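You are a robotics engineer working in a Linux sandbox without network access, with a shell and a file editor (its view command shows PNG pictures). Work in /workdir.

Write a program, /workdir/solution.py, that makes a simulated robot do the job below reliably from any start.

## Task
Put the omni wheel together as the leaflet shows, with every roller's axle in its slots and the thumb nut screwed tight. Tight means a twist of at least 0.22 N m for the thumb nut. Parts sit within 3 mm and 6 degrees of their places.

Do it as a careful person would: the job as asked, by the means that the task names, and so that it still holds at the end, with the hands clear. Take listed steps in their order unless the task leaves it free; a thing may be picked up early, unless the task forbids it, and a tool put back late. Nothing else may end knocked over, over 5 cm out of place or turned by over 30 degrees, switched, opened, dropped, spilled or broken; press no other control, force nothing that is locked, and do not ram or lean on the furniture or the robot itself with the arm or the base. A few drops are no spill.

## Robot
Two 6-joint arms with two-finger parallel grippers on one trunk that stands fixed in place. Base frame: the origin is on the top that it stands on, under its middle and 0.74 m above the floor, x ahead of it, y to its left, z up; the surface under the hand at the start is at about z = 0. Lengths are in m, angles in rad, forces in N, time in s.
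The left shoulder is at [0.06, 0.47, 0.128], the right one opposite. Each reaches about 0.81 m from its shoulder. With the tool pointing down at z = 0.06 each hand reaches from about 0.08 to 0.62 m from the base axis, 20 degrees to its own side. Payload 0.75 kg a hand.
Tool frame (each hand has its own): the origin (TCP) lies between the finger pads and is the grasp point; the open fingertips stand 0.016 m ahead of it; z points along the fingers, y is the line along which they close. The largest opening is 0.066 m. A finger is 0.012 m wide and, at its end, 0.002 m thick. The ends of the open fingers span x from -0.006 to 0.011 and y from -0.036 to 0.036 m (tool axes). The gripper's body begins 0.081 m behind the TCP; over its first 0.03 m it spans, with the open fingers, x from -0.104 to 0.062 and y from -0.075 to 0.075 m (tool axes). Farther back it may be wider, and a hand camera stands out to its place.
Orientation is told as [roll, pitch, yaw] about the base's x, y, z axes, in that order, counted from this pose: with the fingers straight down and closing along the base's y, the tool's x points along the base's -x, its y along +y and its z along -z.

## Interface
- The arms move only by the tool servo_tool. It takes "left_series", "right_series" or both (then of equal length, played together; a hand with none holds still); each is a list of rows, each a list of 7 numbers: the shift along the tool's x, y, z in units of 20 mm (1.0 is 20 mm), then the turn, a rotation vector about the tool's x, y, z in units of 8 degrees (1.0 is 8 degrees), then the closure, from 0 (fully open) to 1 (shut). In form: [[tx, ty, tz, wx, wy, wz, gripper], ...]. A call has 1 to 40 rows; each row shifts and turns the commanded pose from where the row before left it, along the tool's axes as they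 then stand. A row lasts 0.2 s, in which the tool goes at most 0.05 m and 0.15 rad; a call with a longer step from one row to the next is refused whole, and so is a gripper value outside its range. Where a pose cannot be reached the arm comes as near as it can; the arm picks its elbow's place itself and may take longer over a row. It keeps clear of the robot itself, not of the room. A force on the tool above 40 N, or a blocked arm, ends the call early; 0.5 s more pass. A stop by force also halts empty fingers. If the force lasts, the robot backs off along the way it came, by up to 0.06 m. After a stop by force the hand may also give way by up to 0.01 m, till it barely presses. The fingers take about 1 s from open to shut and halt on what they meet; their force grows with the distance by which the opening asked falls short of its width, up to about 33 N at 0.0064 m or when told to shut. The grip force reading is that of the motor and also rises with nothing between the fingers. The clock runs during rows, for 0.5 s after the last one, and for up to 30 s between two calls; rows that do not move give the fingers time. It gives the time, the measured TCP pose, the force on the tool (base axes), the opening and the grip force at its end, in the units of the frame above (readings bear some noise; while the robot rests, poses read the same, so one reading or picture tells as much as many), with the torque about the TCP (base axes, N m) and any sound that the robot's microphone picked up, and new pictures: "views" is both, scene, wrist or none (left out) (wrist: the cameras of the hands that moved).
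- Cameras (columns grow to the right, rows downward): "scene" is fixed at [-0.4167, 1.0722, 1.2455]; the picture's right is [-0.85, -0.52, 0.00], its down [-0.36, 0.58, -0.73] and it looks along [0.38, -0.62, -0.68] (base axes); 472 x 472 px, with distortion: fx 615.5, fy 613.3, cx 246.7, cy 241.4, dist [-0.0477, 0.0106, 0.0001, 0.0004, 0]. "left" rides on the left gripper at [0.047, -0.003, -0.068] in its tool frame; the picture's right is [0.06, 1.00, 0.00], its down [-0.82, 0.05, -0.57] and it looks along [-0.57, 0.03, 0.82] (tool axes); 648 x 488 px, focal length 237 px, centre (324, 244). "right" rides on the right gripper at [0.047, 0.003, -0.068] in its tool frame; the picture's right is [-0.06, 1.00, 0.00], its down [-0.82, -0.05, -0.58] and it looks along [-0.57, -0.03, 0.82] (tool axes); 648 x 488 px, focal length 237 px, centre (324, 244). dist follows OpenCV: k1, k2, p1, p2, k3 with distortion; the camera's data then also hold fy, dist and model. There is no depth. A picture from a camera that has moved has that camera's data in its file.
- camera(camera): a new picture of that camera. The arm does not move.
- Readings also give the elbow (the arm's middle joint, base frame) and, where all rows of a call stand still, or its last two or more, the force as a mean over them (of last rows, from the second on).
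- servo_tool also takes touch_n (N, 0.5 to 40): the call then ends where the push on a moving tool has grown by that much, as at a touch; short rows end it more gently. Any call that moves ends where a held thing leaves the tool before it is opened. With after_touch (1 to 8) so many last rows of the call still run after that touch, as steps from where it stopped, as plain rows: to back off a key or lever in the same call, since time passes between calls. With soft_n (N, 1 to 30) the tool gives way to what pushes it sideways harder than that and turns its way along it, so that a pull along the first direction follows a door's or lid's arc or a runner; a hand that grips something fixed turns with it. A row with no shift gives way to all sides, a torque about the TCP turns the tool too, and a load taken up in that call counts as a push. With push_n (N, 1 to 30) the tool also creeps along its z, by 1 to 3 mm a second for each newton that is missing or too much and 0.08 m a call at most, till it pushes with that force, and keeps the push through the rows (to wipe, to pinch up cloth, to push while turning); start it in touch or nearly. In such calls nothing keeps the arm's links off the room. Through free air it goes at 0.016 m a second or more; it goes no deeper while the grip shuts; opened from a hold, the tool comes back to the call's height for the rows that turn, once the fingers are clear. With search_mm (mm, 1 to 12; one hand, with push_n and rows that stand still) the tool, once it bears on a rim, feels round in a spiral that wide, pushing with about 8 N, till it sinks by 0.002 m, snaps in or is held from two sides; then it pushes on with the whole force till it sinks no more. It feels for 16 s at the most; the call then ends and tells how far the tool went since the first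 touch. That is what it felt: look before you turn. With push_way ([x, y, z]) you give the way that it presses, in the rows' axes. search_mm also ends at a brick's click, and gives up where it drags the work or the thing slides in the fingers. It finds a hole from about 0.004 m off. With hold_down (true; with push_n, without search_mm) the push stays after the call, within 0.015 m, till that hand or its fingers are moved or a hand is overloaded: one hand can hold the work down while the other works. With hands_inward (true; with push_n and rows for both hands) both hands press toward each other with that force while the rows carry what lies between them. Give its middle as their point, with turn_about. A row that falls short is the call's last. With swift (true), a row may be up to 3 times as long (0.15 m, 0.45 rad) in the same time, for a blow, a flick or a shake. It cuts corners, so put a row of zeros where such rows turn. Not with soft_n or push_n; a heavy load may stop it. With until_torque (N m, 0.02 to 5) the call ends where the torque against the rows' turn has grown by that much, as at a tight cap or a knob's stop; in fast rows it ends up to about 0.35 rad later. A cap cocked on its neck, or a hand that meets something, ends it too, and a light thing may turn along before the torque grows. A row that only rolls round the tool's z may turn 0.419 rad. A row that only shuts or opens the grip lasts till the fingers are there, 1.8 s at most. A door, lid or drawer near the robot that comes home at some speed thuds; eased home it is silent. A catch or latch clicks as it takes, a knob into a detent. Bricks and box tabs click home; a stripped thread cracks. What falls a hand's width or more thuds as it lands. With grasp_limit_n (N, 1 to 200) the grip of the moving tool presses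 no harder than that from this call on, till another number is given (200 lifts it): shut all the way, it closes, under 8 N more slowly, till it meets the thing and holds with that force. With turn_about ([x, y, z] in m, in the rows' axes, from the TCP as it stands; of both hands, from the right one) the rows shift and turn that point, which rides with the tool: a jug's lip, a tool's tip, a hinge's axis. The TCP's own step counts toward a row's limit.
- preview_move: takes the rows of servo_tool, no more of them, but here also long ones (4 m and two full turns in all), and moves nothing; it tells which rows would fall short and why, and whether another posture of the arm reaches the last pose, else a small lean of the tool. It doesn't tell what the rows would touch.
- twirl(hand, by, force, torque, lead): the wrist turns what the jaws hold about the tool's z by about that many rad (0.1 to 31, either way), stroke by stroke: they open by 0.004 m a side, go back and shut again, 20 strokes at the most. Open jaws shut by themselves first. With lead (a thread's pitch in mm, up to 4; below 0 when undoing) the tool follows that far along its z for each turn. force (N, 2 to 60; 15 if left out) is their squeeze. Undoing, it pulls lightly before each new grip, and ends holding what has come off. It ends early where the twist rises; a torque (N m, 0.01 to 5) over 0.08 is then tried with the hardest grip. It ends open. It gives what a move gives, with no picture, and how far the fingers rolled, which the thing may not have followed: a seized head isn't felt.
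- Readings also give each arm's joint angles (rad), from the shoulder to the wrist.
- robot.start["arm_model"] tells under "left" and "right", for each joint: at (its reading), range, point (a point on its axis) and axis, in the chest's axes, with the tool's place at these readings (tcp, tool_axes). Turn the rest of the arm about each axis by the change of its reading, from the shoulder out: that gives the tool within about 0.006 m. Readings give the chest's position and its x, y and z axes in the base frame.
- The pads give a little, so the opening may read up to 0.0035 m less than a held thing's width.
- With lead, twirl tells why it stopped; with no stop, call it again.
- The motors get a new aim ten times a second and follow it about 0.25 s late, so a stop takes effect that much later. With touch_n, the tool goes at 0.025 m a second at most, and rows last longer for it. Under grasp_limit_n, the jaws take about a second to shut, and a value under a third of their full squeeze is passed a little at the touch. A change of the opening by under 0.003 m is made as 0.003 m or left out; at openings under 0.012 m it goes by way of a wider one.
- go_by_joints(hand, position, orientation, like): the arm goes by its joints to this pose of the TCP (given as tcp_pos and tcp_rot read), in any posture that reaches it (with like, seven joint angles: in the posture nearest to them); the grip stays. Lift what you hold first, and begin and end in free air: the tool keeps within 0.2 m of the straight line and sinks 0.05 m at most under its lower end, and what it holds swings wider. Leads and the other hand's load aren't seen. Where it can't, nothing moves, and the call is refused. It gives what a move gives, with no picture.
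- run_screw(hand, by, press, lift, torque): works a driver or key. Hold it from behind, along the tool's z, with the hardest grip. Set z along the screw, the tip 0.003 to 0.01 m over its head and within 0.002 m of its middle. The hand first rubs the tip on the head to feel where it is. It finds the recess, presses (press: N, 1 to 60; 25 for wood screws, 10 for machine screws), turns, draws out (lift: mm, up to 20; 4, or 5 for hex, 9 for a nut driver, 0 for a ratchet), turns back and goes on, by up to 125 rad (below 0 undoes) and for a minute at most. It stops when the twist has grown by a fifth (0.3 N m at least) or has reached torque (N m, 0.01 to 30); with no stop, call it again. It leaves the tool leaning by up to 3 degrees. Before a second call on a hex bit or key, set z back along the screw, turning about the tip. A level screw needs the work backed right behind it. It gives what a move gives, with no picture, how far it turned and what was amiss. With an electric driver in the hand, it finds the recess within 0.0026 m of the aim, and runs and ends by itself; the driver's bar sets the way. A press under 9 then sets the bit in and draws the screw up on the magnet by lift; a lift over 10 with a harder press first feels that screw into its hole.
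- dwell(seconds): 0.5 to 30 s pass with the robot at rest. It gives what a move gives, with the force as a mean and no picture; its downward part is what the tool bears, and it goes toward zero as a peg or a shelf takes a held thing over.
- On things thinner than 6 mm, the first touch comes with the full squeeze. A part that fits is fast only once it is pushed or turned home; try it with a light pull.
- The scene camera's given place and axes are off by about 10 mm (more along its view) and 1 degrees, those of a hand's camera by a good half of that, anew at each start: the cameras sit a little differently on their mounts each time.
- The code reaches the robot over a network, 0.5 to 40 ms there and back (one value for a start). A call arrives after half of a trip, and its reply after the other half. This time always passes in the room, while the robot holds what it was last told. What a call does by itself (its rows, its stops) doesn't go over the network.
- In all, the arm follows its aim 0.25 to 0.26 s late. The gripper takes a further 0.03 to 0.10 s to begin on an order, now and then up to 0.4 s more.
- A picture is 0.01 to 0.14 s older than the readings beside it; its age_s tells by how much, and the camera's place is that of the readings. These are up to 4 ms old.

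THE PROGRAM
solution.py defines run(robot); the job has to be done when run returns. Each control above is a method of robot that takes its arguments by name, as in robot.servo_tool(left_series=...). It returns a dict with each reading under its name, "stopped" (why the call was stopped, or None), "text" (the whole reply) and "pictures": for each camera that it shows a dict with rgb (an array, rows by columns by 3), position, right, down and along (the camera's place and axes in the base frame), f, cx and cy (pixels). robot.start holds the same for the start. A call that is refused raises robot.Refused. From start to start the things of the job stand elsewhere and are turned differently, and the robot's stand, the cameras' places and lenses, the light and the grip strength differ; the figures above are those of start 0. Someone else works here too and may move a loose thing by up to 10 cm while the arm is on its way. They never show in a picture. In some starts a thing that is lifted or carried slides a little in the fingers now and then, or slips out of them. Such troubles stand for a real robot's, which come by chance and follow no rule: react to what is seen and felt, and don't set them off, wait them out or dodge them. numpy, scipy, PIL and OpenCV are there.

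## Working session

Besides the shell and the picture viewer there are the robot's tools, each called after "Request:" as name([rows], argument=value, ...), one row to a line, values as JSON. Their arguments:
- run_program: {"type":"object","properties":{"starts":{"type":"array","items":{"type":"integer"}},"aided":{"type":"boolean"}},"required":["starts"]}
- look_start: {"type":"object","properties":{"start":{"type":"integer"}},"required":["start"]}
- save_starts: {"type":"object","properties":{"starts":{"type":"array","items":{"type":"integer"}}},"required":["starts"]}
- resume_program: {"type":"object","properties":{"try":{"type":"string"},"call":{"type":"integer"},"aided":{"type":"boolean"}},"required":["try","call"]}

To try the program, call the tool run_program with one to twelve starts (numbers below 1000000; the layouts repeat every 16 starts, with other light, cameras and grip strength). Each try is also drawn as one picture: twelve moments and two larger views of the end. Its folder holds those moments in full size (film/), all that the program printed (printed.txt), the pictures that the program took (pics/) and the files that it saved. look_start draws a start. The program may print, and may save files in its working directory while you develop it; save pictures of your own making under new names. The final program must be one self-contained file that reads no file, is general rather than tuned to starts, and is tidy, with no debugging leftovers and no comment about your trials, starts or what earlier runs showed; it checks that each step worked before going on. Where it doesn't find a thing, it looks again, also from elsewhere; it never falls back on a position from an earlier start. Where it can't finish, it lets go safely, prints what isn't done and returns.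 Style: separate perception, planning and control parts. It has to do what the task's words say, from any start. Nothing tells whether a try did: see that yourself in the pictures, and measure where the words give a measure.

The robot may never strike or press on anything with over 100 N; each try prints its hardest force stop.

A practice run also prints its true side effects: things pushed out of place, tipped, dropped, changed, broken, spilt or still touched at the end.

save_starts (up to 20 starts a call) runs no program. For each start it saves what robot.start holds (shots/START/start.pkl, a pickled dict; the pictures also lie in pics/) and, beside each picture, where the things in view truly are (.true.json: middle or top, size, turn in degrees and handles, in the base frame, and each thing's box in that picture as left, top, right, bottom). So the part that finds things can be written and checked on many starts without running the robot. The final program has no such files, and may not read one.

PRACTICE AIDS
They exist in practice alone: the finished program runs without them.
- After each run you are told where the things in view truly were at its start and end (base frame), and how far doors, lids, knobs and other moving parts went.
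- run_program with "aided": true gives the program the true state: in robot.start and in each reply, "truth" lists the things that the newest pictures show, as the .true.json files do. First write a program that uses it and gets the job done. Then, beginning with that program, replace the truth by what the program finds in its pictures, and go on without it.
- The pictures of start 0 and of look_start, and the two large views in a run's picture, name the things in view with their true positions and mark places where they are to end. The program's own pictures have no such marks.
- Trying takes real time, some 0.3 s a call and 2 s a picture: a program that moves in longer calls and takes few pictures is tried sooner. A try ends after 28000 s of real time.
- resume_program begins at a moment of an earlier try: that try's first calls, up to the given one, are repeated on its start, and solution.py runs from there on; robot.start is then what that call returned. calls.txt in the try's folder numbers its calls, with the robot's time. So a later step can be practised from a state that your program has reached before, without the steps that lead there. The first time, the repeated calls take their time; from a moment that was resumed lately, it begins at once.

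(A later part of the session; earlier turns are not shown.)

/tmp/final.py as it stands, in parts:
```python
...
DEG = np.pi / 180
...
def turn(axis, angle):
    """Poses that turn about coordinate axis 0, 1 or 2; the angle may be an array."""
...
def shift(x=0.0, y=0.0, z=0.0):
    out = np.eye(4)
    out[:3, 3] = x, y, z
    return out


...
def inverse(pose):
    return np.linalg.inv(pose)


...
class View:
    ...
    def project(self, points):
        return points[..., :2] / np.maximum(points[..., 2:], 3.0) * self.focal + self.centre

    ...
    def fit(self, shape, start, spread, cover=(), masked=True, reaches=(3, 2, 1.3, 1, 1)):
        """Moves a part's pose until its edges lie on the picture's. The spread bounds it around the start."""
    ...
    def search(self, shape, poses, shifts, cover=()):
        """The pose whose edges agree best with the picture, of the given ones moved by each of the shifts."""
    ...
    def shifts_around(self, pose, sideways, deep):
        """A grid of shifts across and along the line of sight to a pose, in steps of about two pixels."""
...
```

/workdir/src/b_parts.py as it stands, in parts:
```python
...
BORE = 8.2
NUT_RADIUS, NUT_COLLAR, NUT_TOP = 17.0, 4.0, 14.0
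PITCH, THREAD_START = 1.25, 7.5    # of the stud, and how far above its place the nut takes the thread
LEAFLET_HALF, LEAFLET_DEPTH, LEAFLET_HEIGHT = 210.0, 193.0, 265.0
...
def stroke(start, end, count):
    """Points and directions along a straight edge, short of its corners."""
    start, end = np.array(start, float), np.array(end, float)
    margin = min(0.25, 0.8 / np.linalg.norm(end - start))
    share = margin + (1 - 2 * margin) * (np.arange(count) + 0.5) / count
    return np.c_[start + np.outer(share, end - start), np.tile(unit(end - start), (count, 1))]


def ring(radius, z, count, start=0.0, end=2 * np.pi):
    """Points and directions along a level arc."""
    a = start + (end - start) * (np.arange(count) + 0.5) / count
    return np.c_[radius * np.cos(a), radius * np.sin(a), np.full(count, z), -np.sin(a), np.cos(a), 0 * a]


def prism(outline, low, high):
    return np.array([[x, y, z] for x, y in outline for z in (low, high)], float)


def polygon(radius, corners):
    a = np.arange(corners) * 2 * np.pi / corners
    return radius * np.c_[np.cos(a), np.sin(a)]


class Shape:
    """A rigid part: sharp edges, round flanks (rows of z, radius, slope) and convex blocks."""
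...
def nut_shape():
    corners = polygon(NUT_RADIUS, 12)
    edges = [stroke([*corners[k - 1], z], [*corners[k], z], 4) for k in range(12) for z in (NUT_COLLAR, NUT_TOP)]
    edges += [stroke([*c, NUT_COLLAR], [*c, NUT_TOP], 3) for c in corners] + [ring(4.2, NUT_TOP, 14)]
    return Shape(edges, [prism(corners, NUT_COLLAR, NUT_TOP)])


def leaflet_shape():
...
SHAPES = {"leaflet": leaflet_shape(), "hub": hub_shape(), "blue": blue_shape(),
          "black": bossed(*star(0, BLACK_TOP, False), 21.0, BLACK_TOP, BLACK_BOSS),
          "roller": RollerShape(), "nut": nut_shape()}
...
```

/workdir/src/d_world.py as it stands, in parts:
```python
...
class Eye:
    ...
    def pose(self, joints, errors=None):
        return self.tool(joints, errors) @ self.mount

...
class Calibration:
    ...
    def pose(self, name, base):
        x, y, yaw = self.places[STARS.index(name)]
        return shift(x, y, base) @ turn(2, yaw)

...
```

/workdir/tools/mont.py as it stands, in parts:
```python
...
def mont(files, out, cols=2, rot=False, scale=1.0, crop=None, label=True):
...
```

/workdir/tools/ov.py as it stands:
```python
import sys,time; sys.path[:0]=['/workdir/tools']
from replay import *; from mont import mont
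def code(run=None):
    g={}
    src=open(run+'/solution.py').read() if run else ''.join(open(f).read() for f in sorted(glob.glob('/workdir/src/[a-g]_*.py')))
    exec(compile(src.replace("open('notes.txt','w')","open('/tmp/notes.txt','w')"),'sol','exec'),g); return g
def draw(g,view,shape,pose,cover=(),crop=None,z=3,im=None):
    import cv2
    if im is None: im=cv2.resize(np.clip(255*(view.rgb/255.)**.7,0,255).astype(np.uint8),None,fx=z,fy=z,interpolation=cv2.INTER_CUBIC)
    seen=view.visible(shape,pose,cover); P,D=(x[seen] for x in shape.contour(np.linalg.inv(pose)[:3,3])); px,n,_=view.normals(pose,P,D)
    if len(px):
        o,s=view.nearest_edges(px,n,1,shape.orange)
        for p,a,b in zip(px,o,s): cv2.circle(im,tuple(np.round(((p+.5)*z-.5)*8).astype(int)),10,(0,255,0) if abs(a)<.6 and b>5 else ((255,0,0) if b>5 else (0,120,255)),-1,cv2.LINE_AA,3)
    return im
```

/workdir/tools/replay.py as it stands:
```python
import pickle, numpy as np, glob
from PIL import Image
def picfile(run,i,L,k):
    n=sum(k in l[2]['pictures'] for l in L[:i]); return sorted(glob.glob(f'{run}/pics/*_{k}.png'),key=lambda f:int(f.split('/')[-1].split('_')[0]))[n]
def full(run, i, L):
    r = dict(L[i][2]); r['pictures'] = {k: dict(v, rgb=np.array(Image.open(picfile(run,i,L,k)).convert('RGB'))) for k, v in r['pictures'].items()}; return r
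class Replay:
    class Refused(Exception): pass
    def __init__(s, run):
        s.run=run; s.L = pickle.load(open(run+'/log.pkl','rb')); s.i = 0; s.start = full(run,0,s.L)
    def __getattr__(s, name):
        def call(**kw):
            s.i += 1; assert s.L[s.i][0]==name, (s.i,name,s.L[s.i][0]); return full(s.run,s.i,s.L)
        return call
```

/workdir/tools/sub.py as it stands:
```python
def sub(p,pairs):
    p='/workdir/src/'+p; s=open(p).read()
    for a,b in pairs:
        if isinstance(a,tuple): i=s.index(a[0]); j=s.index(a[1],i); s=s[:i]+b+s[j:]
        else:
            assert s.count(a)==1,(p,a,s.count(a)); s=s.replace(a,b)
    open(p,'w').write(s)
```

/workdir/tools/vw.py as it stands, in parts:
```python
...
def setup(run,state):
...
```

```bash
cd /workdir/runs; for d in 032_*; do echo "== $d: $(tail -1 $d/printed.txt | cut -c1-100) calls $(wc -l < $d/calls.txt)"; grep -h "SETBACK" $d/notes.txt | cut -c1-120 | head -20; done; cat ../tools/dev.py ../tools/p_main.py ../tools/p_drop.py ../tools/p_stud.py
```

```text
== 032_start204: 532 1015s END real 2305 calls 532
== 032_start205: 530 1005s END real 2220 calls 530
== 032_start206: 545 1056s END real 2339 calls 545
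== 032_start207: 520 967s END real 2018 calls 520
== 032_start208: 576 1070s END real 2368 calls 576
== 032_start209: 522 1049s END real 2200 calls 522
== 032_start210: 603 1136s END real 2544 calls 603
382 724s SETBACK the nut is not where it was
== 032_start211: 1492 3554s END real 6420 calls 1492
374 726s SETBACK the right arm was stopped: stopped in row 10 (right hand): the held thing left the tool; the commanded 
473 943s SETBACK the nut is not on the stud
513 1058s SETBACK the nut is not where it was
553 1177s SETBACK the nut is not where it was
677 1476s SETBACK the nut is not on the stud
717 1590s SETBACK the nut is not where it was
803 1818s SETBACK the right arm was stopped: stopped in row 5 (right hand): the held thing left the tool; the commanded 
877 1977s SETBACK the fingers have missed the nut
947 2128s SETBACK the nut is not on the stud
1066 2424s SETBACK the nut is not on the stud
1192 2725s SETBACK the nut is not on the stud
1234 2844s SETBACK the nut is not where it was
1273 2959s SETBACK the nut is not where it was
1370 3205s SETBACK the nut is not on the stud
1410 3323s SETBACK the nut is not where it was
1451 3436s SETBACK the nut is not where it was
1490 3545s SETBACK the nut is not where it was
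== 032_start212: 499 1023s END real 2127 calls 499
== 032_start213: 553 1034s END real 2244 calls 553
== 032_start218: 629 1192s END real 2418 calls 629
410 783s SETBACK the fingers do not get down to the black
== 032_start219: 538 1037s END real 2280 calls 538


import pickle, time, traceback
np.set_printoptions(precision=1, suppress=True, linewidth=200)
class Recorder:
    def __init__(s, robot):
        s._r = robot; s.start = robot.start; s.Refused = robot.Refused; s.log = [('start', {}, s._slim(robot.start), 0)]; s.t0=time.time(); s.now=0
    def _slim(s, r):
        r = dict(r); r['pictures'] = {k: {a: b for a, b in v.items() if a != 'rgb'} for k, v in r.get('pictures', {}).items()}; return r
    def __getattr__(s, name):
        f = getattr(s._r, name)
        def call(**kw):
            r = f(**kw); s.now=r.get('time_s',s.now); s.log.append((name, {k: (v if 'series' not in k else len(v)) for k, v in kw.items()}, s._slim(r), time.time()-s.t0)); return r
        return call
    def save(s): pickle.dump(s.log, open('log.pkl', 'wb'))
REC=None; NOTES=open('notes.txt','w')
def fmt(x):
    if isinstance(x,Fit): return '%.2f/%d'%(x.support,x.count)
    if isinstance(x,np.ndarray) and x.shape==(6,): return '%sdeg %s'%(x[:3]/DEG,x[3:])
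    if isinstance(x,float): return '%.2f'%x
    return str(x)
def note(*a):
    line='%d %.0fs '%(len(REC.log)-1,REC.now)+' '.join(fmt(x) for x in a); NOTES.write(line+'\n'); NOTES.flush()
    if a[0]=='END': print(line[:200])
WATCH=False
def watch(job,hand,tag,site,pocket):
    off=(inverse(site)@hand.held)[:3,3]
    if not WATCH: return note(tag,off)
    w=job.world; v=hand.look(); held=w.sight_load(v,hand.load); cam=inverse(v.pose)
    guess=cam@site@inverse(seat(w.top,pocket)); cover=[(SHAPES['roller'],inverse(v.eye.mount)@hand.load.pose)]+w.wheel_parts(w.hub_under(guess),but=w.top)
    f=v.fit(SHAPES[w.top],v.search(SHAPES[w.top],[guess],v.shifts_around(guess,4,4),cover),FLAT,cover); s=v.pose@f.pose@seat(w.top,pocket)
    if held is None: return note(tag,off,'load lost')
    r=site_of(hand.tool@held); r=r if r[:3,0]@s[:3,0]>0 else r@turn(2,np.pi)
    note(tag,off,'seen',twist_between(s,r),'hub moved',twist_between(site,s)[[2,3,4,5]]*[57.3,1,1,1],'slip',twist_between(hand.load.pose,held)[[0,1,3,4,5]]*[57.3,57.3,1,1,1],f)
def dev(robot, body):
    global REC
    REC=Recorder(robot)
    try: body(REC)
    except Exception: print(traceback.format_exc()[-900:])
    finally: note('END','real %.0f'%(time.time()-REC.t0)); REC.save()
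def snapshot(job):
    w=job.world
    return dict(world={k:v for k,v in vars(w).items() if k not in('calibration','due')},cal={k:v for k,v in vars(w.calibration).items() if k!='eyes'},
        hands={s:dict(eye=vars(h.eye),load=h.load and (h.load.name,h.load.pose,h.load.setbacks),parked=h.parked,arm={k:v for k,v in vars(h.arm).items() if k not in('robot','reply')}) for s,h in job.hands.items()})
def snap(job): pickle.dump(snapshot(job),open('state_%d.pkl'%(len(REC.log)-1),'wb'))
def restore(robot,path):
    d=pickle.load(open(path,'rb')); job=Assembly.__new__(Assembly); job.robot=robot; job.hands={}; job.setbacks=0; job.surveyed=True; job.attempt=None
    for s,h in d['hands'].items():
        H=job.hands[s]=Hand.__new__(Hand); H.side=s; H.eye=Eye.__new__(Eye); vars(H.eye).update(h['eye']); H.load=h['load'] and Load(*h['load']); H.parked=h['parked']
        H.arm=Arm.__new__(Arm); vars(H.arm).update(h['arm']); H.arm.robot=robot; H.arm.read(robot.start)
    job.eyes={s:h.eye for s,h in job.hands.items()}; job.world=World(list(job.eyes.values())); vars(job.world).update(d['world']); vars(job.world.calibration).update(d['cal'])
    return job
def brief(r,side):
    L=r['text'].split('\n'); keep=[l for l in L if not l.startswith(('left_','right_','chest','time_s')) and 'joints allow' not in l]
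    return 'F',np.array(r[side+'_ft_force']),'T',r[side+'_ft_torque'],'roll',r[side+'_joint angles'][6],'w',r[side+'_gripper_width'],r['stopped'],' '.join(keep)[:300]
def tr(r): return [(t['name'][:5],t['centre'],t['yaw'],t['tilt']) for t in r.get('truth',[]) if t['name'] in('thumb nut','wheel hub')]
_advance=Assembly.advance
def advance(s): snap(s); REC.save(); return _advance(s)
Assembly.advance=advance; real_run=run
def run(robot): dev(robot,real_run)
TCP={0: [0.375, 0.1866, 0.2177], 1: [0.4157, 0.2945, 0.2191], 2: [0.3632, 0.3041, 0.2529], 3: [0.2981, 0.1923, 0.2712], 4: [0.3133, 0.1663, 0.2657], 5: [0.2966, 0.1944, 0.2678], 6: [0.4172, 0.3751, 0.2409], 7: [0.3437, 0.2393, 0.247], 8: [0.3746, 0.1854, 0.2183], 9: [0.3214, 0.2674, 0.2809], 10: [0.3509, 0.0508, 0.2168], 11: [0.3249, 0.141, 0.2185], 12: [0.3756, 0.1842, 0.2177], 13: [0.3401, 0.0995, 0.2387], 14: [0.3301, 0.1296, 0.2179], 15: [0.3419, 0.0944, 0.2177]}

# practice only: drops parts on purpose to exercise the recovery
FAULTS={0:[('blue',1,'half')],1:[('blue',1,'off25')],2:[('black',1,'hover')],5:[('nut',1,'half'),('roller',2,'half')],6:[('nut',1,'off30')],
        11:[('roller',3,'half'),('black',1,'half')],12:[('roller',7,'high')],15:[('black',1,'off40')]}
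_deliver=Assembly.deliver; COUNT={}
def deliver(s,hand,planned):
    name=hand.load.name; COUNT[name]=COUNT.get(name,0)+1
    how=[f[2] for f in FAULTS.get(K,[]) if f[:2]==(name,COUNT[name])]
    if not how: return _deliver(s,hand,planned)
    how=how[0]; w=s.world; tool=planned@inverse(hand.load.pose); up=(STUD_TOP+12-planned[2,3]) if name in STARS else (21 if name=='nut' else 60)
    if how=='half':
        s.park(s.other(hand)); p=s.planner.route(hand.side,hand.arm.joints,shift(z=up)@tool,hand.arm.opening,hand.load); hand.follow(p[:len(p)//2],160.)
    elif how=='hover':
        s.travel(hand,shift(z=up)@tool); s.slide(hand,shift(z=20)@tool,speed=15.)
    elif how=='high': s.travel(hand,shift(z=up)@tool)
    else: s.travel(hand,shift(0,float(how[3:]),up)@tool)
    note('DROP',name,how,hand.held[:3,3]); hand.arm.grip(WIDTHS[name][1]+12); hand.load=None; hand.arm.closure=1.; hand.arm.opening=0.
    hand.arm.closure=1-(WIDTHS[name][1]+12)/66; hand.arm.ease()
    raise Setback('dropped on purpose')
Assembly.deliver=deliver
def run(robot):
    global K
    K=min(TCP,key=lambda k:np.abs(np.array(TCP[k])-robot.start['left_tcp_pos']).sum()); print('layout',K); dev(robot,real_run)
STATE='/workdir/runs/029_start5/state_453.pkl'
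def body(robot):
    job=restore(robot,STATE); world=job.world
    way,_=job.next_transfer('nut'); hand=job.pick(way); target=way.target
    manner = inverse(world.wheel) @ target
    manner = manner @ turn(2, hand.eye.joints(target @ inverse(hand.load.pose))[5] + STROKE / 2)
    tip=STUD_TOP-POST_TOP
    for err in [(0,0),(1.2,0),(0,-1.2),(-1.4,1.4),(0,2.2)]:
      for mode in ('settle','search'):
        def tool(up,x=0,y=0): return shift(err[0]+x,err[1]+y,up) @ wheel @ manner @ inverse(hand.load.pose)
        def off(): return (hand.held[:3,3]-(wheel@manner)[:3,3])
        wheel=world.wheel; job.travel(hand,tool(tip+8)); view=hand.look(); job.check_load(hand,view); wheel=world.hub_under(job.sight_wheel(hand,view)); world.touched('black')
        job.slide(hand,tool(tip+2),speed=10.); hand.settle(tool(tip+2),wheel,(.5,.5,1)); out=[mode,err,'over',off()]; t=REC.now
        if mode=='settle':
            for x,y in [(0,0),*polygon(1.2,5)]:
                hand.settle(tool(tip-2.5,x,y),wheel,(.4,.4,.8),tries=4); out.append(off())
                if off()[2]<tip-1.3: break
        else:
            job.slide(hand,tool(THREAD_START+1),speed=8.); out.append(off())
            if off()[2]>tip-1.3:
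                hand.arm.send([[0]*6+[1.]]*5,push_n=3,search_mm=3); out+=[off(),brief(hand.arm.reply,hand.side)[-1]]; hand.arm.anchor()
        note('TRIAL',*out,'%.0f s'%(REC.now-t))
        job.slide(hand,shift(z=tip+8-off()[2])@hand.tool,speed=15.)
def run(robot): dev(robot,body)
```

```bash
cd /workdir/runs; for d in 032_*; do [ $d = 032_start211 ] && continue; echo "== $d"; grep -E " (over|down) " $d/notes.txt | grep -v plate | cut -c1-70 | tr '\n' '|' | cut -c1-420; echo; grep " twist " $d/notes.txt | tail -2 | cut -c1-60 | tr '\n' '|'; echo; done
```

```text
== 032_start204
376 725s over [-0.3  0.1 14.5]|377 726s down [ 0.5 -0.2 11.3]|

521 988s twist 5.00 0.37 32.30 [] |522 989s twist 10.00 0.39 32.60 [] |
== 032_start205
384 736s over [-0.6 -0.2 14.6]|385 737s down [0.6 1.  7.5]|

520 978s twist 44.00 0.31 32.10 [] |521 980s twist 49.00 0.35 32.10 [] |
== 032_start206
366 737s over [-0.   0.1 14.7]|367 738s down [ 0.7  1.4 12.4]|368 739s down [ 0.8  1.2 12.5]|369 740s down [ 0.6  1.  12.4]|380 754s over [-0.5  0.3 13.3]|381 755s down [-1.1  0.2 12.5]|382 756s down [-0.8 -0.1 11.2]|

534 1026s twist 15.00 0.18 32.60 [] |535 1028s twist 20.00 -0.03 32.60 [] |
== 032_start207
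384 715s over [-0.5 -1.6 16.6]|385 716s down [-0.3  0.1 10.2]|

509 938s twist 37.00 0.34 32.30 [] |510 939s twist 42.00 0.37 32.30 [] |
== 032_start208
415 773s over [-0.4 -0.5 12.6]|416 774s down [-0.5 -0.6 10.6]|

565 1040s twist 66.00 0.30 32.10 [] |566 1042s twist 71.00 0.47 32.10 [] |
== 032_start209
376 781s over [-0.1  0.  14.5]|377 782s down [ 0.   0.1 12.4]|378 783s down [-0.4  0.2 11.1]|

512 1026s twist 80.00 0.35 32.30 [] |513 1027s twist 85.00 0.27 32.30 [] |
== 032_start210
431 841s over [-0.3 -0.3 14.8]|432 842s down [-0.1  0.3 10.9]|

593 1113s twist 10.00 0.31 32.10 [] |594 1114s twist 15.00 0.40 32.10 [] |
== 032_start212
367 778s over [-1.7 -1.  16.2]|368 779s down [-1.2  0.1 12.3]|369 780s down [-0.3  0.8  9.5]|

489 999s twist 51.00 0.30 32.20 [] |490 1000s twist 56.00 0.43 32.20 [] |
== 032_start213
394 748s over [-0.  -0.3 14.4]|395 749s down [ 0.5 -0.2 11. ]|

542 1007s twist 61.00 0.26 32.10 [] |543 1008s twist 66.00 0.37 32.10 [] |
== 032_start218
410 783s SETBACK the fingers do not get down to the black|486 930s over [-0.5  1.6 13.3]|487 931s down [-1.2  0.4 13.6]|488 932s down [-1.4 -0.7 12.7]|489 933s down [0.3 0.  8.4]|

618 1163s twist 61.00 0.30 32.20 [] |619 1165s twist 66.00 0.36 32.30 [] |
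== 032_start219
390 758s over [-0.4  0.2 14.6]|391 759s down [-0.5 -0.4 14.5]|392 760s down [0.2 0.7 9.4]|

527 1008s twist 51.00 0.32 32.10 [] |528 1009s twist 56.00 0.31 32.10 [] |
```

```bash
cd /workdir/runs; echo 206; grep -E " (twist|gap|friction|braced) " 032_start206/notes.txt | cut -c1-70 | tail -42; echo 218; grep -n -B4 -A3 SETBACK 032_start218/notes.txt | cut -c1-160; echo 210;  grep -n -B4 -A3 SETBACK 032_start210/notes.txt | cut -c1-160; echo 211; awk '$1>=355 && $1<=400' 032_start211/notes.txt | grep -v " star \| roller " | cut -c1-150 | head -30;  awk '$1>=780 && $1<=880' 032_start211/notes.txt | grep -v " star \| roller \| fallen nut \| nut  " | cut -c1-190 | head -30
```

```text
206
415 822s gap 4.10 -1.11 -47.26 []
424 841s gap 3.15 -0.64 -47.86 []
434 859s gap 2.19 0.59 -48.25 []
447 885s gap 1.32 1.28 -49.19 []
458 904s gap 0.94 1.74 -50.97 []
463 912s friction 0.05
473 937s braced [ 3.3 -3.5  0.7] F [-0.5  4.3 19.3] T [0.2, -0.13, 0.1
476 940s gap 1.02 1.04 -50.99 []
481 947s twist 5.00 0.02 32.20 [] 
482 949s twist 17.00 -0.00 32.20 [] 
483 951s twist 29.00 -0.04 32.20 [] 
484 952s twist 41.00 0.02 32.20 [] 
485 954s twist 53.00 0.07 32.20 [] 
486 956s twist 65.00 0.00 32.20 [] 
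487 958s twist 77.00 0.04 32.20 [] 
488 960s twist 89.00 0.05 32.20 [] 
491 963s gap 0.94 4.50 -51.07 []
499 974s twist 5.00 0.00 32.20 [] 
500 976s twist 17.00 0.00 32.20 [] 
501 977s twist 29.00 0.02 32.20 [] 
502 979s twist 41.00 0.02 32.20 [] 
503 981s twist 53.00 -0.01 32.20 [] 
504 982s twist 65.00 0.03 32.20 [] 
505 984s twist 77.00 0.05 32.20 [] 
506 986s twist 89.00 0.03 32.20 [] 
509 989s gap 0.62 6.73 -51.41 []
515 998s twist 5.00 0.01 32.20 [] 
516 1000s twist 17.00 0.05 32.20 [] 
517 1002s twist 29.00 0.01 32.20 [] 
518 1004s twist 41.00 0.15 32.20 [] 
519 1005s twist 53.00 0.19 32.20 [] 
520 1007s twist 58.00 0.26 32.20 [] 
521 1008s twist 63.00 0.24 32.20 [] 
522 1009s twist 68.00 0.27 32.60 [] 
523 1011s twist 73.00 0.26 32.90 [] 
524 1012s twist 78.00 0.09 32.60 [] 
527 1015s gap 0.45 6.63 -54.32 []
532 1023s twist 5.00 0.30 32.20 [] 
533 1025s twist 10.00 0.23 32.60 [] 
534 1026s twist 15.00 0.18 32.60 [] 
535 1028s twist 20.00 -0.03 32.60 [] 
541 1042s gap 0.16 5.13 -58.87 []
218
291-401 764s seated [-0.2 -0.6 -0.6]deg [ 0.7 -0.1  0.2]
292-401 764s next black right 0.58 True
293-404 775s star black 0.77/285
294-410 783s pick black [ 0.1 -0.5 -0.3]deg [ 0.7 -3.3  0.5]
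295:410 783s SETBACK the fingers do not get down to the black
296-429 827s star blue 0.75/206
297-429 827s star blue 0.71/30
298-429 827s star blue 0.75/243
210
282-376 708s wiggle 1.50 [ 0.  -0.   1.3]deg [0.9 0.8 0.3]
283-380 715s star black 0.90/245
284-380 715s next nut right 0.96 False
285-382 724s nut  0.01/1
286:382 724s SETBACK the nut is not where it was
287-401 767s star black 0.89/211
288-401 767s star black 0.92/242
289-401 767s star black 0.00/0
211
356 691s plate entry [0.1 0.2 0.2]deg [-0.2  0.9 11.1]
357 694s plate down [-0.1  0.2  0.1]deg [0.3 0.  3. ]
359 697s load black 0.75/222
359 697s slid [ 0.1  0.4 -0. ]deg [-0.1  0.   0.2]
359 697s plate end [ 0.  -0.  -0.1]deg [0.  0.1 0.4]
363 705s next nut right 2.02 True
365 711s nut  0.75/76
370 718s pick nut [-0.1  0.1 -0. ]deg [ 0.3  0.7 -0.2]
374 726s SETBACK the right arm was stopped: stopped in row 10 (right hand): the held thing left the tool; the commanded pose is now the measured one
394 774s nut  0.78/83
394 774s nut  0.40/19
394 774s nut  0.19/21
394 774s nut  0.79/85
394 774s nut  0.30/24
394 774s nut  0.14/15
394 774s nut  0.77/84
394 774s nut  0.25/19
394 774s nut  0.16/17
394 774s nut  0.72/78
394 774s nut  0.44/29
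394 774s nut  0.24/26
394 774s nut  0.42/27
394 774s nut  0.26/19
394 774s nut  0.31/18
394 774s nut  0.20/22
394 774s nut  0.23/25
394 774s nut  0.30/33
394 774s nut  0.44/47
394 774s nut  0.16/14
394 774s nut  0.30/21
796 1793s survey [] set()
796 1793s fallen parts {}
796 1793s next nut right 2.38 True
799 1811s pick nut [-0.3  0.1 -0.2]deg [-0.8  0.1  0.7]
803 1818s SETBACK the right arm was stopped: stopped in row 5 (right hand): the held thing left the tool; the commanded pose is now the measured one
824 1868s survey [] set()
824 1868s fallen parts {}
824 1868s next nut right 2.77 True
827 1885s pick nut [-0.2  0.  -0. ]deg [-0.6  0.7  0.8]
831 1895s load nut 0.71/53
831 1895s slid [ 0.6 -1.3  1.3]deg [ 0.2 -0.1 -0.2]
831 1895s nut in hand [-0.   0.  19.9] 1.53
836 1901s over [ 0.  -0.2 15.2]
837 1902s down [-0.2  0.2 10. ]
838 1908s stroke [-0.1 -1.4 -3.9] F [ -5.  -13.6   0.8] T [0.39, -0.17, 0.05] roll 2.37 w 0.03 None 
842 1912s gap -3.78 7.67 -3.07 []
842 1912s brace [  1.9 176.    0.5]
847 1919s friction 0.04
854 1929s at nut [-0.1  0.3  0.1]deg [ 0.6 -0.1  0.1]
859 1945s brace at [ 1.1 -0.5  1.7]
860 1948s braced [ 2.1 -5.2  1.3] F [-0.8 12.4 18. ] T [-0.01, 0.19, -0.2] roll -0.14 w 0.00 None 
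863 1951s gap -3.51 7.75 -3.11 []
870 1960s at nut [ 0.1  0.3 -0.4]deg [-0.1 -0.7  1.9]
877 1977s SETBACK the fingers have missed the nut
```

```bash
cd /workdir/tools; cat vw.py t_show.py at.py; ls ../runs/032_start211/state_* | tr '\n' ' '; ls ../runs/032_start211/pics | grep png | awk -F_ '$1>=360' | tr '\n' ' ' | cut -c1-1500; grep -n "next nut\|pick nut\|rescue" ../runs/032_start211/notes.txt | cut -c1-110
```

```text
# views of a recorded run, with the current source
from ov import *
import re,os
g=code(); g['note']=lambda *a:None; globals().update({k:v for k,v in g.items() if not k.startswith('__')})
np.set_printoptions(precision=1,suppress=True,linewidth=200)
class U(pickle.Unpickler):
    def find_class(s,m,n): return g[n] if n in g and m in('solution','__main__','builtins') and n[0].isupper() else super().find_class(m,n)
def setup(run,state):
    run='/workdir/runs/'+run; L=pickle.load(open(run+'/log.pkl','rb'))
    fs=sorted(glob.glob(run+'/state_*.pkl'),key=lambda f:int(re.findall(r'(\d+)\.pkl',f)[0])); f=[f for f in fs if int(re.findall(r'(\d+)\.pkl',f)[0])<=state][-1]
    d=pickle.load(open(f,'rb')); eyes={}; arms={}
    for s,h in d['hands'].items():
        e=eyes[s]=Eye.__new__(Eye); vars(e).update(h['eye']); a=arms[s]=Arm.__new__(Arm); vars(a).update(h['arm'])
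    w=World(list(eyes.values())); vars(w).update(d['world']); vars(w.calibration).update(d['cal'])
    def views(lo,hi):
        V=[]
        for i in range(lo,hi+1):
            for s in L[i][2]['pictures']:
                r=full(run,i,L); arms[s].read(r); v=View(r['pictures'][s],arms[s].joints,arms[s].opening,eyes[s]); v.truth=r.get('truth',[]); v.call=i; V.append(v)
        return V
    return w,eyes,views
def fresh(run):
    run='/workdir/runs/'+run; L=pickle.load(open(run+'/log.pkl','rb'))
    class R: start=full(run,0,L)
    arms={s:Arm(R,s) for s in SIDES}; eyes={s:Eye(arms[s],R.start['pictures'][s]) for s in SIDES}
    def views(lo,hi):
        V=[]
        for i in range(lo,hi+1):
            for s in L[i][2]['pictures']:
                r=full(run,i,L); arms[s].read(r); v=View(r['pictures'][s],arms[s].joints,arms[s].opening,eyes[s]); v.truth=r.get('truth',[]); v.call=i; v.side=s; V.append(v)
        return V
    V=views(1,20)
    for s in SIDES:
        own=[v for v in V if v.side==s]; eyes[s].mount=find_mount(own); eyes[s].table_tint=find_table_tint(own)
    w=World(list(eyes.values())); w.survey(V); return w,eyes,views
from at import *
def show(items,out='/workdir/view/a.png',cols=2,z=2):
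    ims=[]
    for run,calls in items:
        g,job,fits=at(run,calls)
        for c in calls:
            f=fits[c][-1]; im=draw(g,f['view'],f['shape'],f['fit'].pose,f['cover'],z=z)
            print(run,c,[(x['name'],round(x['fit'].support,2),x['fit'].count) for x in fits[c]], (f['pose']@f['fit'].pose)[:3,3].round(1), round(g['slant'](f['pose']@f['fit'].pose)*57.3,1))
            p=f['view'].project(f['fit'].pose[:3,3])*z; x=int(np.clip(p[0]-320,0,im.shape[1]-640)); y=int(np.clip(p[1]-260,0,im.shape[0]-520))
            ims.append(im[y:y+520,x:x+640])
    mont(ims,out,cols)
if __name__=='__main__': show(eval(sys.argv[1]),z=int(sys.argv[2]) if len(sys.argv)>2 else 2)
# replays a run with its own code and hands back (job, views, fits) at chosen calls
from ov import *
class Stop(BaseException): pass
def at(run,calls):
    run='/workdir/runs/'+run; g=code(run); R=Replay(run); fits={}; job=[]
    g['snap']=lambda job:None; g['Recorder'].save=lambda s:None
    fit=g['View'].fit; init=g['Assembly'].__init__; look=g['Hand'].look
    def f(s,shape,start,spread,cover=(),*a,**k):
        r=fit(s,shape,start,spread,cover,*a,**k)
        if R.i in calls: fits.setdefault(R.i,[]).append(dict(view=s,shape=shape,start=start,cover=cover,fit=r,pose=s.pose,name=[n for n,x in g['SHAPES'].items() if x is shape]))
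        return r
    def i2(s,r): job.append(s); init(s,r)
    send=g['Arm'].send
    def s2(s,*a,**k):
        if R.i>=max(calls): raise Stop
        return send(s,*a,**k)
    g['View'].fit=f; g['Assembly'].__init__=i2; g['Arm'].send=s2; g['Assembly'].withdraw=lambda s:None
    try: g['run'](R)
    except Stop: pass
    return g,job[0],fits
../runs/032_start211/state_1024.pkl ../runs/032_start211/state_1038.pkl ../runs/032_start211/state_108.pkl ../runs/032_start211/state_1104.pkl ../runs/032_start211/state_1143.pkl ../runs/032_start211/state_1168.pkl ../runs/032_start211/state_1230.pkl ../runs/032_start211/state_1270.pkl ../runs/032_start211/state_1311.pkl ../runs/032_start211/state_134.pkl ../runs/032_start211/state_1347.pkl ../runs/032_start211/state_1369.pkl ../runs/032_start211/state_1408.pkl ../runs/032_start211/state_1447.pkl ../runs/032_start211/state_1488.pkl ../runs/032_start211/state_160.pkl ../runs/032_start211/state_194.pkl ../runs/032_start211/state_20.pkl ../runs/032_start211/state_217.pkl ../runs/032_start211/state_260.pkl ../runs/032_start211/state_282.pkl ../runs/032_start211/state_303.pkl ../runs/032_start211/state_332.pkl ../runs/032_start211/state_363.pkl ../runs/032_start211/state_394.pkl ../runs/032_start211/state_412.pkl ../runs/032_start211/state_434.pkl ../runs/032_start211/state_44.pkl ../runs/032_start211/state_511.pkl ../runs/032_start211/state_551.pkl ../runs/032_start211/state_591.pkl ../runs/032_start211/state_631.pkl ../runs/032_start211/state_651.pkl ../runs/032_start211/state_69.pkl ../runs/032_start211/state_715.pkl ../runs/032_start211/state_755.pkl ../runs/032_start211/state_796.pkl ../runs/032_start211/state_824.pkl ../runs/032_start211/state_841.pkl ../runs/032_start211/state_897.pkl ../runs/032_start211/state_985.pkl 1006_left.png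 1017_left.png 1019_left.png 1021_left.png 1023_left.png 1026_right.png 1028_right.png 1030_right.png 1032_right.png 1035_right.png 1037_right.png 1039_right.png 1041_right.png 1044_left.png 1046_left.png 1048_left.png 1051_left.png 1053_right.png 1055_right.png 1065_right.png 1070_right.png 1075_right.png 1077_right.png 1079_right.png 1081_right.png 1084_left.png 1086_left.png 1088_left.png 1090_left.png 1093_right.png 1098_right.png 1106_right.png 1122_left.png 1127_right.png 1138_right.png 1140_right.png 1142_right.png 1144_right.png 1147_left.png 1149_left.png 1152_left.png 1154_left.png 1157_left.png 1159_left.png 1161_left.png 1163_left.png 1166_right.png 1168_right.png 1170_right.png 1172_right.png 1174_right.png 1176_right.png 1183_right.png 1191_right.png 1196_right.png 1198_right.png 1201_right.png 1203_right.png 1206_left.png 1208_left.png 1210_left.png 1212_left.png 1214_right.png 1222_right.png 1238_right.png 1250_left.png 1255_right.png 1267_right.png 1269_right.png 1271_right.png 1273_right.png 1276_left.png 1278_left.png 1280_left.png 1282_left.png 1285_right.png 1287_right.png 1289_right.png 1291_right.png 1294_left.png 1296_left.png 1298_left.png 1300_left.png 1302_right.png 1304_right.png 1307_right.png 1309_right.png 1311_right.png 1313_right.png 1316_left.png 1318_left.png 1321_left.png 1323_left.png 1326_right.png 1328_right.png 1330_right.png 1332_right.png 1335_left.png 1337_left.png 1339_left.png 1341_left.png 1344_left.png 1349_left.png 
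291:363 705s next nut right 2.02 True
293:370 718s pick nut [-0.1  0.1 -0. ]deg [ 0.3  0.7 -0.2]
332:394 774s next nut right 0.68 False
334:400 789s pick nut [ 0.1  0.1 -0.1]deg [-0.3  0.7 -0.6]
337:412 812s next nut left 0.54 True
339:417 831s pick nut [0.4 0.3 0.1]deg [0.1 0.6 0.8]
772:593 1296s rescue nut right 1.07 [273.3  29.7  67.4] 0.80
774:599 1306s pick nut [-0.  -0.1  0.1]deg [-0.7 -0.5  0.8]
814:631 1376s next nut right 2.40 True
816:634 1392s pick nut [-0.1 -0.  -0.3]deg [ 0.8 -0.3  0.6]
1103:757 1710s rescue nut right 1.12 [273.6  30.   67.7] 0.68
1105:764 1723s pick nut [-0.1  0.3 -0.1]deg [-0.3  0.2  0.4]
1145:796 1793s next nut right 2.38 True
1147:799 1811s pick nut [-0.3  0.1 -0.2]deg [-0.8  0.1  0.7]
1186:824 1868s next nut right 2.77 True
1188:827 1885s pick nut [-0.2  0.  -0. ]deg [-0.6  0.7  0.8]
1405:987 2246s rescue nut right 1.48 [273.8  30.3  67.6] 0.97
1407:995 2260s pick nut [-0.1  0.7 -0.7]deg [0.1 0.8 0.1]
1447:1024 2327s next nut right 2.89 True
1449:1027 2345s pick nut [-0.2 -0.1 -0.1]deg [-0.  -0.6  0.9]
1603:1106 2543s rescue nut right 1.49 [273.3  30.9  67.4] 0.96
1605:1111 2553s pick nut [-0.   0.1 -0.1]deg [0.9 0.8 0.5]
1645:1143 2623s next nut right 2.93 True
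1647:1149 2643s pick nut [-0.1 -0.2 -0.2]deg [-0.   0.  -0.5]
1801:1232 2840s rescue nut right 1.53 [274.1  30.2  67.7] 1.02
2073:1313 3080s rescue nut left 2.11 [274.2  30.9  67.7] 0.43
2075:1316 3088s pick nut [0.2 0.1 0.1]deg [-0.1 -0.3  0.4]
2115:1347 3155s next nut left 2.00 True
2117:1354 3174s pick nut [ 0.1  0.4 -0.1]deg [-0.1 -0.1 -0.7]
2398:1449 3432s rescue nut right 1.93 [274.1  30.   67.7] 1.19
```

```bash
cd /workdir/tools; cat ov.py | head -60; grep -E "^(39[5-9]|4[01][0-9]) " ../runs/032_start211/notes.txt | cut -c1-100
```

```text
import sys,time; sys.path[:0]=['/workdir/tools']
from replay import *; from mont import mont
def code(run=None):
    g={}
    src=open(run+'/solution.py').read() if run else ''.join(open(f).read() for f in sorted(glob.glob('/workdir/src/[a-g]_*.py')))
    exec(compile(src.replace("open('notes.txt','w')","open('/tmp/notes.txt','w')"),'sol','exec'),g); return g
def draw(g,view,shape,pose,cover=(),crop=None,z=3,im=None):
    import cv2
    if im is None: im=cv2.resize(np.clip(255*(view.rgb/255.)**.7,0,255).astype(np.uint8),None,fx=z,fy=z,interpolation=cv2.INTER_CUBIC)
    seen=view.visible(shape,pose,cover); P,D=(x[seen] for x in shape.contour(np.linalg.inv(pose)[:3,3])); px,n,_=view.normals(pose,P,D)
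    if len(px):
        o,s=view.nearest_edges(px,n,1,shape.orange)
        for p,a,b in zip(px,o,s): cv2.circle(im,tuple(np.round(((p+.5)*z-.5)*8).astype(int)),10,(0,255,0) if abs(a)<.6 and b>5 else ((255,0,0) if b>5 else (0,120,255)),-1,cv2.LINE_AA,3)
    return im
396 783s nut  0.78/79
400 789s pick nut [ 0.1  0.1 -0.1]deg [-0.3  0.7 -0.6]
404 800s load nut 0.68/51
412 812s nut  0.69/70
412 812s next nut left 0.54 True
415 826s nut  0.75/76
417 831s pick nut [0.4 0.3 0.1]deg [0.1 0.6 0.8]
```

```bash
cd /workdir/tools; cp -r ../src /workdir/src_032; cat > e_tmp.py <<'E'
from sub import sub
sub('b_parts.py',[("NUT_RADIUS, NUT_COLLAR, NUT_TOP = 17.0, 4.0, 14.0\n","NUT_RADIUS, COLLAR_RADIUS, NUT_COLLAR, NUT_TOP = 17.0, 11.0, 4.0, 14.0\n"),
("""    edges += [stroke([*c, NUT_COLLAR], [*c, NUT_TOP], 3) for c in corners] + [ring(4.2, NUT_TOP, 14)]
    return Shape(edges, [prism(corners, NUT_COLLAR, NUT_TOP)])
""","""    edges += [stroke([*c, NUT_COLLAR], [*c, NUT_TOP], 3) for c in corners]
    edges += [ring(4.2, z, 14) for z in (0, NUT_TOP)] + [ring(COLLAR_RADIUS, z, 30) for z in (0, NUT_COLLAR)]
    return Shape(edges, [prism(corners, NUT_COLLAR, NUT_TOP), prism(polygon(COLLAR_RADIUS, 18), 0, NUT_COLLAR)])
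""")])
E
cat sub.py; python3 e_tmp.py
cat > t_flip.py <<'E'
from vw import *
OVER=shift(z=9)@turn(0,np.pi)@shift(z=-9)
ims=[]
for st,c in [(394,396),(412,415),(591,593)]:
    w,eyes,views=setup('032_start211',st); v=views(c,c)[0]; guess=w.pose('nut'); print(guess[:3,3])
    turned=inverse(v.pose)@guess@turn(2,np.array([0,10,20])*DEG)
    start=v.search(SHAPES['nut'],turned,v.shifts_around(turned[0],12,12)); f=v.fit(SHAPES['nut'],start,[.03,.03,.2,10,10,10]); f2=v.fit(SHAPES['nut'],f.pose@OVER,[.03,.03,.2,10,10,10])
    print(c,f.support,f.count,(v.pose@f.pose)[:3,3],f2.support,f2.count,(v.pose@f2.pose@OVER)[:3,3])
    p=v.project(f.pose[:3,3])*4
    for im in (cv2.resize(np.clip(255*(v.rgb/255.)**.7,0,255).astype(np.uint8),None,fx=4,fy=4,interpolation=cv2.INTER_CUBIC),draw(g,v,SHAPES['nut'],f2.pose,z=4)):
        x=int(p[0]-220); y=int(p[1]-230); ims.append(im[y:y+400,x:x+440])
mont(ims[::2]+ims[1::2],'/workdir/view/a.png',3)
E
python3 t_flip.py
```

```text
def sub(p,pairs):
    p='/workdir/src/'+p; s=open(p).read()
    for a,b in pairs:
        if isinstance(a,tuple): i=s.index(a[0]); j=s.index(a[1],i); s=s[:i]+b+s[j:]
        else:
            assert s.count(a)==1,(p,a,s.count(a)); s=s.replace(a,b)
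    open(p,'w').write(s)
[ 292.1 -336.3    0. ]
396 0.7722772277227723 78 [ 292.8 -337.5   -3.8] 0.8435374149659864 124 [ 292.8 -337.5   -3.8]
[160.2   0.2   0. ]
415 0.7524752475247525 76 [161.1   0.7  -4.5] 0.8707482993197279 128 [161.1   0.7  -4.6]
[273.8  31.   66.7]
593 0.693069306930693 70 [273.3  29.7  67.4] 0.782312925170068 115 [273.3  29.8  67.3]
```

View /workdir/view/a.png

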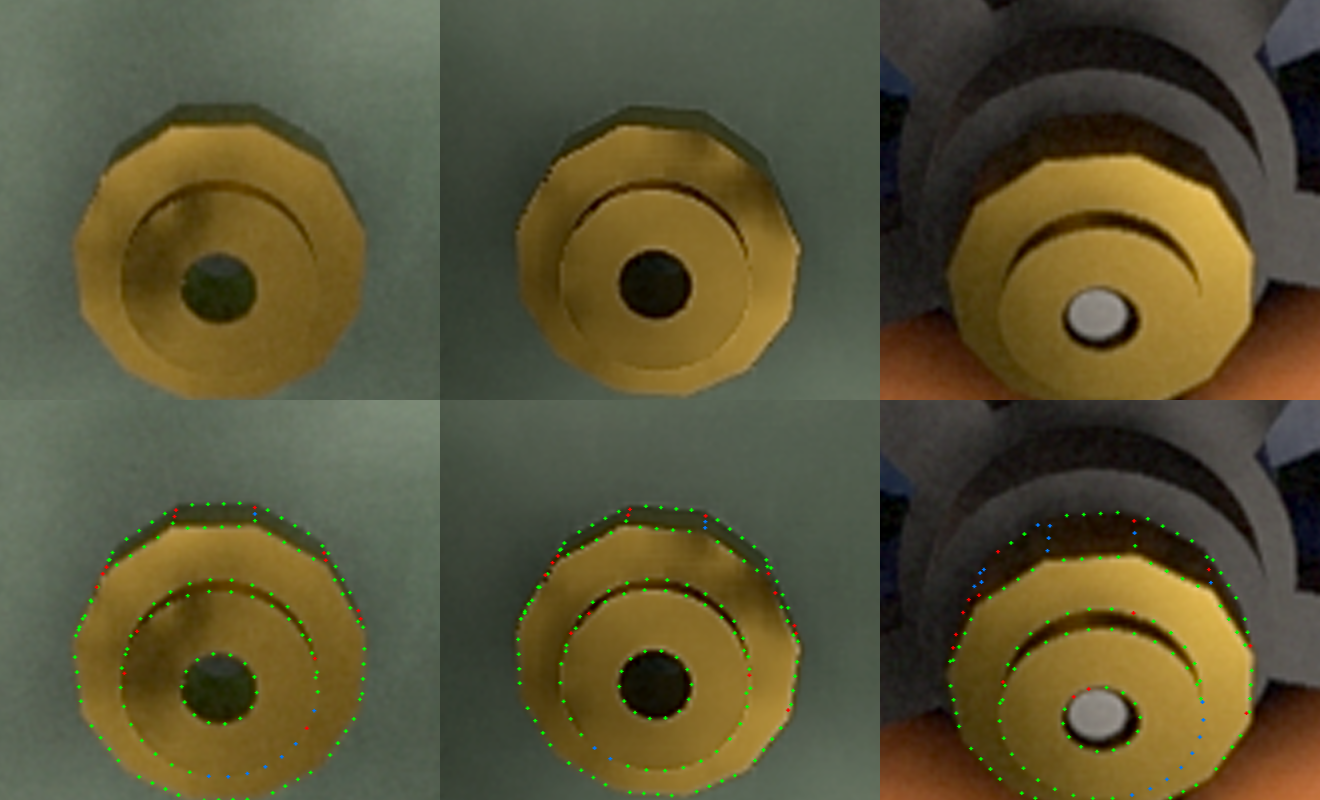

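```bash
cd /workdir/tools; cat > t_flip.py <<'E'
from vw import *
OVER=shift(z=9)@turn(0,np.pi)@shift(z=-9)
def both(v,guess):
    turned=inverse(v.pose)@guess@turn(2,np.array([0,10,20])*DEG)
    start=v.search(SHAPES['nut'],turned,v.shifts_around(turned[0],12,12)); f=v.fit(SHAPES['nut'],start,[.03,.03,.2,10,10,10]); f2=v.fit(SHAPES['nut'],f.pose@OVER,[.03,.03,.2,10,10,10])
    if max(f.support,f2.support)<.6: return ''
    return '[%d: %.2f/%d %.2f/%d]'%(np.linalg.norm(f.pose[:3,3]),f.support,f.count,f2.support,f2.count)
for st,lo in [(394,375),(651,632),(824,804),(412,405),(1347,1326)]:
    w,eyes,views=setup('032_start211',st); print('FLIP',st,*[both(v,w.pose('nut')) for v in views(lo,st)])
for run in sorted(os.listdir('/workdir/runs')):
    if run[:3] not in('031','032'): continue
    w,eyes,views=setup(run,20)
    if w.nut is None: continue
    out=[both(v,w.pose('nut')) for v in views(1,20)]
    c=[int(l.split()[0]) for l in open('/workdir/runs/'+run+'/notes.txt') if ' nut  ' in l and int(l.split()[0])>200][0]
    w,eyes,views=setup(run,c-1); print(run,*[o for o in out if o],'close',*[both(v,w.pose('nut')) for v in views(c,c)])
E
python3 t_flip.py
```

```text
FLIP 394 [377: 0.80/86 0.68/106] [343: 0.78/84 0.72/113] [352: 0.73/80 0.63/100] [368: 0.75/81 0.70/107]    Traceback (most recent call last):
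  File "/workdir/tools/t_flip.py", line 9, in <module>
    w,eyes,views=setup('032_start211',st); print('FLIP',st,*[both(v,w.pose('nut')) for v in views(lo,st)])
                                                             ~~~~^^^^^^^^^^^^^^^^^
  File "/workdir/tools/t_flip.py", line 4, in both
    turned=inverse(v.pose)@guess@turn(2,np.array([0,10,20])*DEG)
           ~~~~~~~~~~~~~~~^~~~~~
ValueError: matmul: Input operand 1 does not have enough dimensions (has 0, gufunc core with signature (n?,k),(k,m?)->(n?,m?) requires 1)
```

```bash
cd /workdir/tools; sed -i 's/(651,632),//' t_flip.py; python3 t_flip.py
```

```text
FLIP 394 [377: 0.80/86 0.68/106] [343: 0.78/84 0.72/113] [352: 0.73/80 0.63/100] [368: 0.75/81 0.70/107]    
FLIP 824 [329: 0.82/75 0.69/95] [328: 0.90/78 0.85/115] [348: 0.86/81 0.81/114] [423: 0.78/85 0.81/127]    
FLIP 412 [121: 0.69/70 0.71/105]
FLIP 1347 [128: 0.70/71 0.84/125] [334: 1.00/82 0.83/111] [358: 0.77/84 0.80/125] [377: 0.76/82 0.76/118] [475: 0.72/60 0.81/100] [449: 0.78/84 0.80/125] [499: 0.78/28 0.80/35] [534: 0.68/46 0.85/80] Traceback (most recent call last):
  File "/workdir/tools/t_flip.py", line 12, in <module>
    w,eyes,views=setup(run,20)
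                 ~~~~~^^^^^^^^
  File "/workdir/tools/vw.py", line 10, in setup
    fs=sorted(glob.glob(run+'/state_*.pkl'),key=lambda f:int(re.findall(r'(\d+)\.pkl',f)[0])); f=[f for f in fs if int(re.findall(r'(\d+)\.pkl',f)[0])<=state][-1]
                                                                                                 ~~~~~~~~~~~~~~~~~~~~~~~~~~~~~~~~~~~~~~~~~~~~~~~~~~~~~~~~~~~~~^^^^
IndexError: list index out of range
```

```bash
cd /workdir/tools; sed -i 's/setup(run,20)/setup(run,30)/; s/for st,lo in \[.*\]:/for st,lo in []:/' t_flip.py; python3 t_flip.py
```

```text
Traceback (most recent call last):
  File "/workdir/tools/t_flip.py", line 12, in <module>
    w,eyes,views=setup(run,30)
                 ~~~~~^^^^^^^^
  File "/workdir/tools/vw.py", line 10, in setup
    fs=sorted(glob.glob(run+'/state_*.pkl'),key=lambda f:int(re.findall(r'(\d+)\.pkl',f)[0])); f=[f for f in fs if int(re.findall(r'(\d+)\.pkl',f)[0])<=state][-1]
                                                                                                 ~~~~~~~~~~~~~~~~~~~~~~~~~~~~~~~~~~~~~~~~~~~~~~~~~~~~~~~~~~~~~^^^^
IndexError: list index out of range
```

```bash
cd /workdir/tools; sed -i 's/    w,eyes,views=setup(run,30)/    try: w,eyes,views=setup(run,22)\n    except IndexError: continue/' t_flip.py; python3 t_flip.py
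```

```text
031_start101 [412: 0.76/81 0.50/77] [393: 0.79/86 0.51/79] [404: 0.75/80 0.49/75] close [112: 0.97/74 0.56/68]
031_start103 [378: 0.85/92 0.57/88] [408: 0.88/94 0.54/83] [428: 0.87/94 0.52/81] [473: 0.70/55 0.47/47] close [135: 0.99/79 0.58/71]
031_start104 [394: 0.85/92 0.52/80] [373: 0.91/99 0.58/90] [386: 0.87/93 0.53/81] [520: 0.80/88 0.54/85] close [136: 0.86/87 0.52/77]
031_start105 [405: 0.70/75 0.48/75] [494: 0.66/72 0.45/69] [334: 0.86/49 0.62/50] [402: 0.85/91 0.59/91] [513: 0.81/87 0.50/78] close [122: 0.88/90 0.53/79]
031_start106 [387: 0.77/41 0.67/40] [436: 0.88/95 0.53/83] [357: 0.65/71 0.48/76] [353: 0.65/69 0.46/71] [502: 0.72/77 0.47/72] close [136: 0.85/91 0.52/78]
031_start108 [387: 0.85/91 0.53/82] [491: 0.80/88 0.53/81] [421: 0.82/89 0.53/82] close [124: 0.78/79 0.54/79]
031_start111 [395: 0.91/99 0.56/88] [424: 0.84/90 0.51/79] [360: 0.71/77 0.52/81] [379: 0.69/75 0.52/81] close [134: 0.75/77 0.48/70]
032_start204 [396: 0.83/90 0.54/83] [493: 0.76/83 0.53/81] [341: 0.79/23 0.54/22] [413: 0.87/94 0.52/81] [535: 0.77/68 0.49/62] close [115: 0.83/84 0.51/75]
032_start207 [387: 0.93/101 0.58/91] [417: 0.90/96 0.55/85] [362: 0.72/78 0.53/82] [374: 0.68/73 0.52/80] close [133: 0.81/83 0.48/71]
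032_start208 [344: 0.80/86 0.51/79] [337: 0.87/82 0.57/79] [349: 0.86/80 0.56/74] [403: 0.90/96 0.55/86] close [124: 0.86/87 0.56/82]
032_start209 [362: 0.92/98 0.57/87] [393: 0.91/99 0.56/87] [415: 0.86/93 0.53/82] [472: 0.83/91 0.53/83] [571: 0.72/81 0.49/76] close [132: 0.99/84 0.60/75]
032_start210 [420: 0.84/61 0.52/53] [448: 0.85/94 0.54/85] [463: 0.80/86 0.47/74] [571: 0.72/80 0.50/78] close 
032_start211 [379: 0.80/87 0.51/80] [341: 0.74/80 0.51/79] [351: 0.79/85 0.50/79] [358: 0.80/87 0.52/78] close [123: 0.74/75 0.46/68]
032_start213 [415: 0.83/89 0.50/77] [401: 0.82/89 0.51/79] [410: 0.82/88 0.50/77] [503: 0.70/19 0.68/19] [517: 0.79/63 0.58/66] close [124: 0.97/74 0.56/69]
032_start218 [407: 0.83/75 0.58/74] [449: 0.85/91 0.53/81] [360: 0.66/72 0.50/79] [358: 0.68/72 0.52/79] [506: 0.78/83 0.51/78] close 
```

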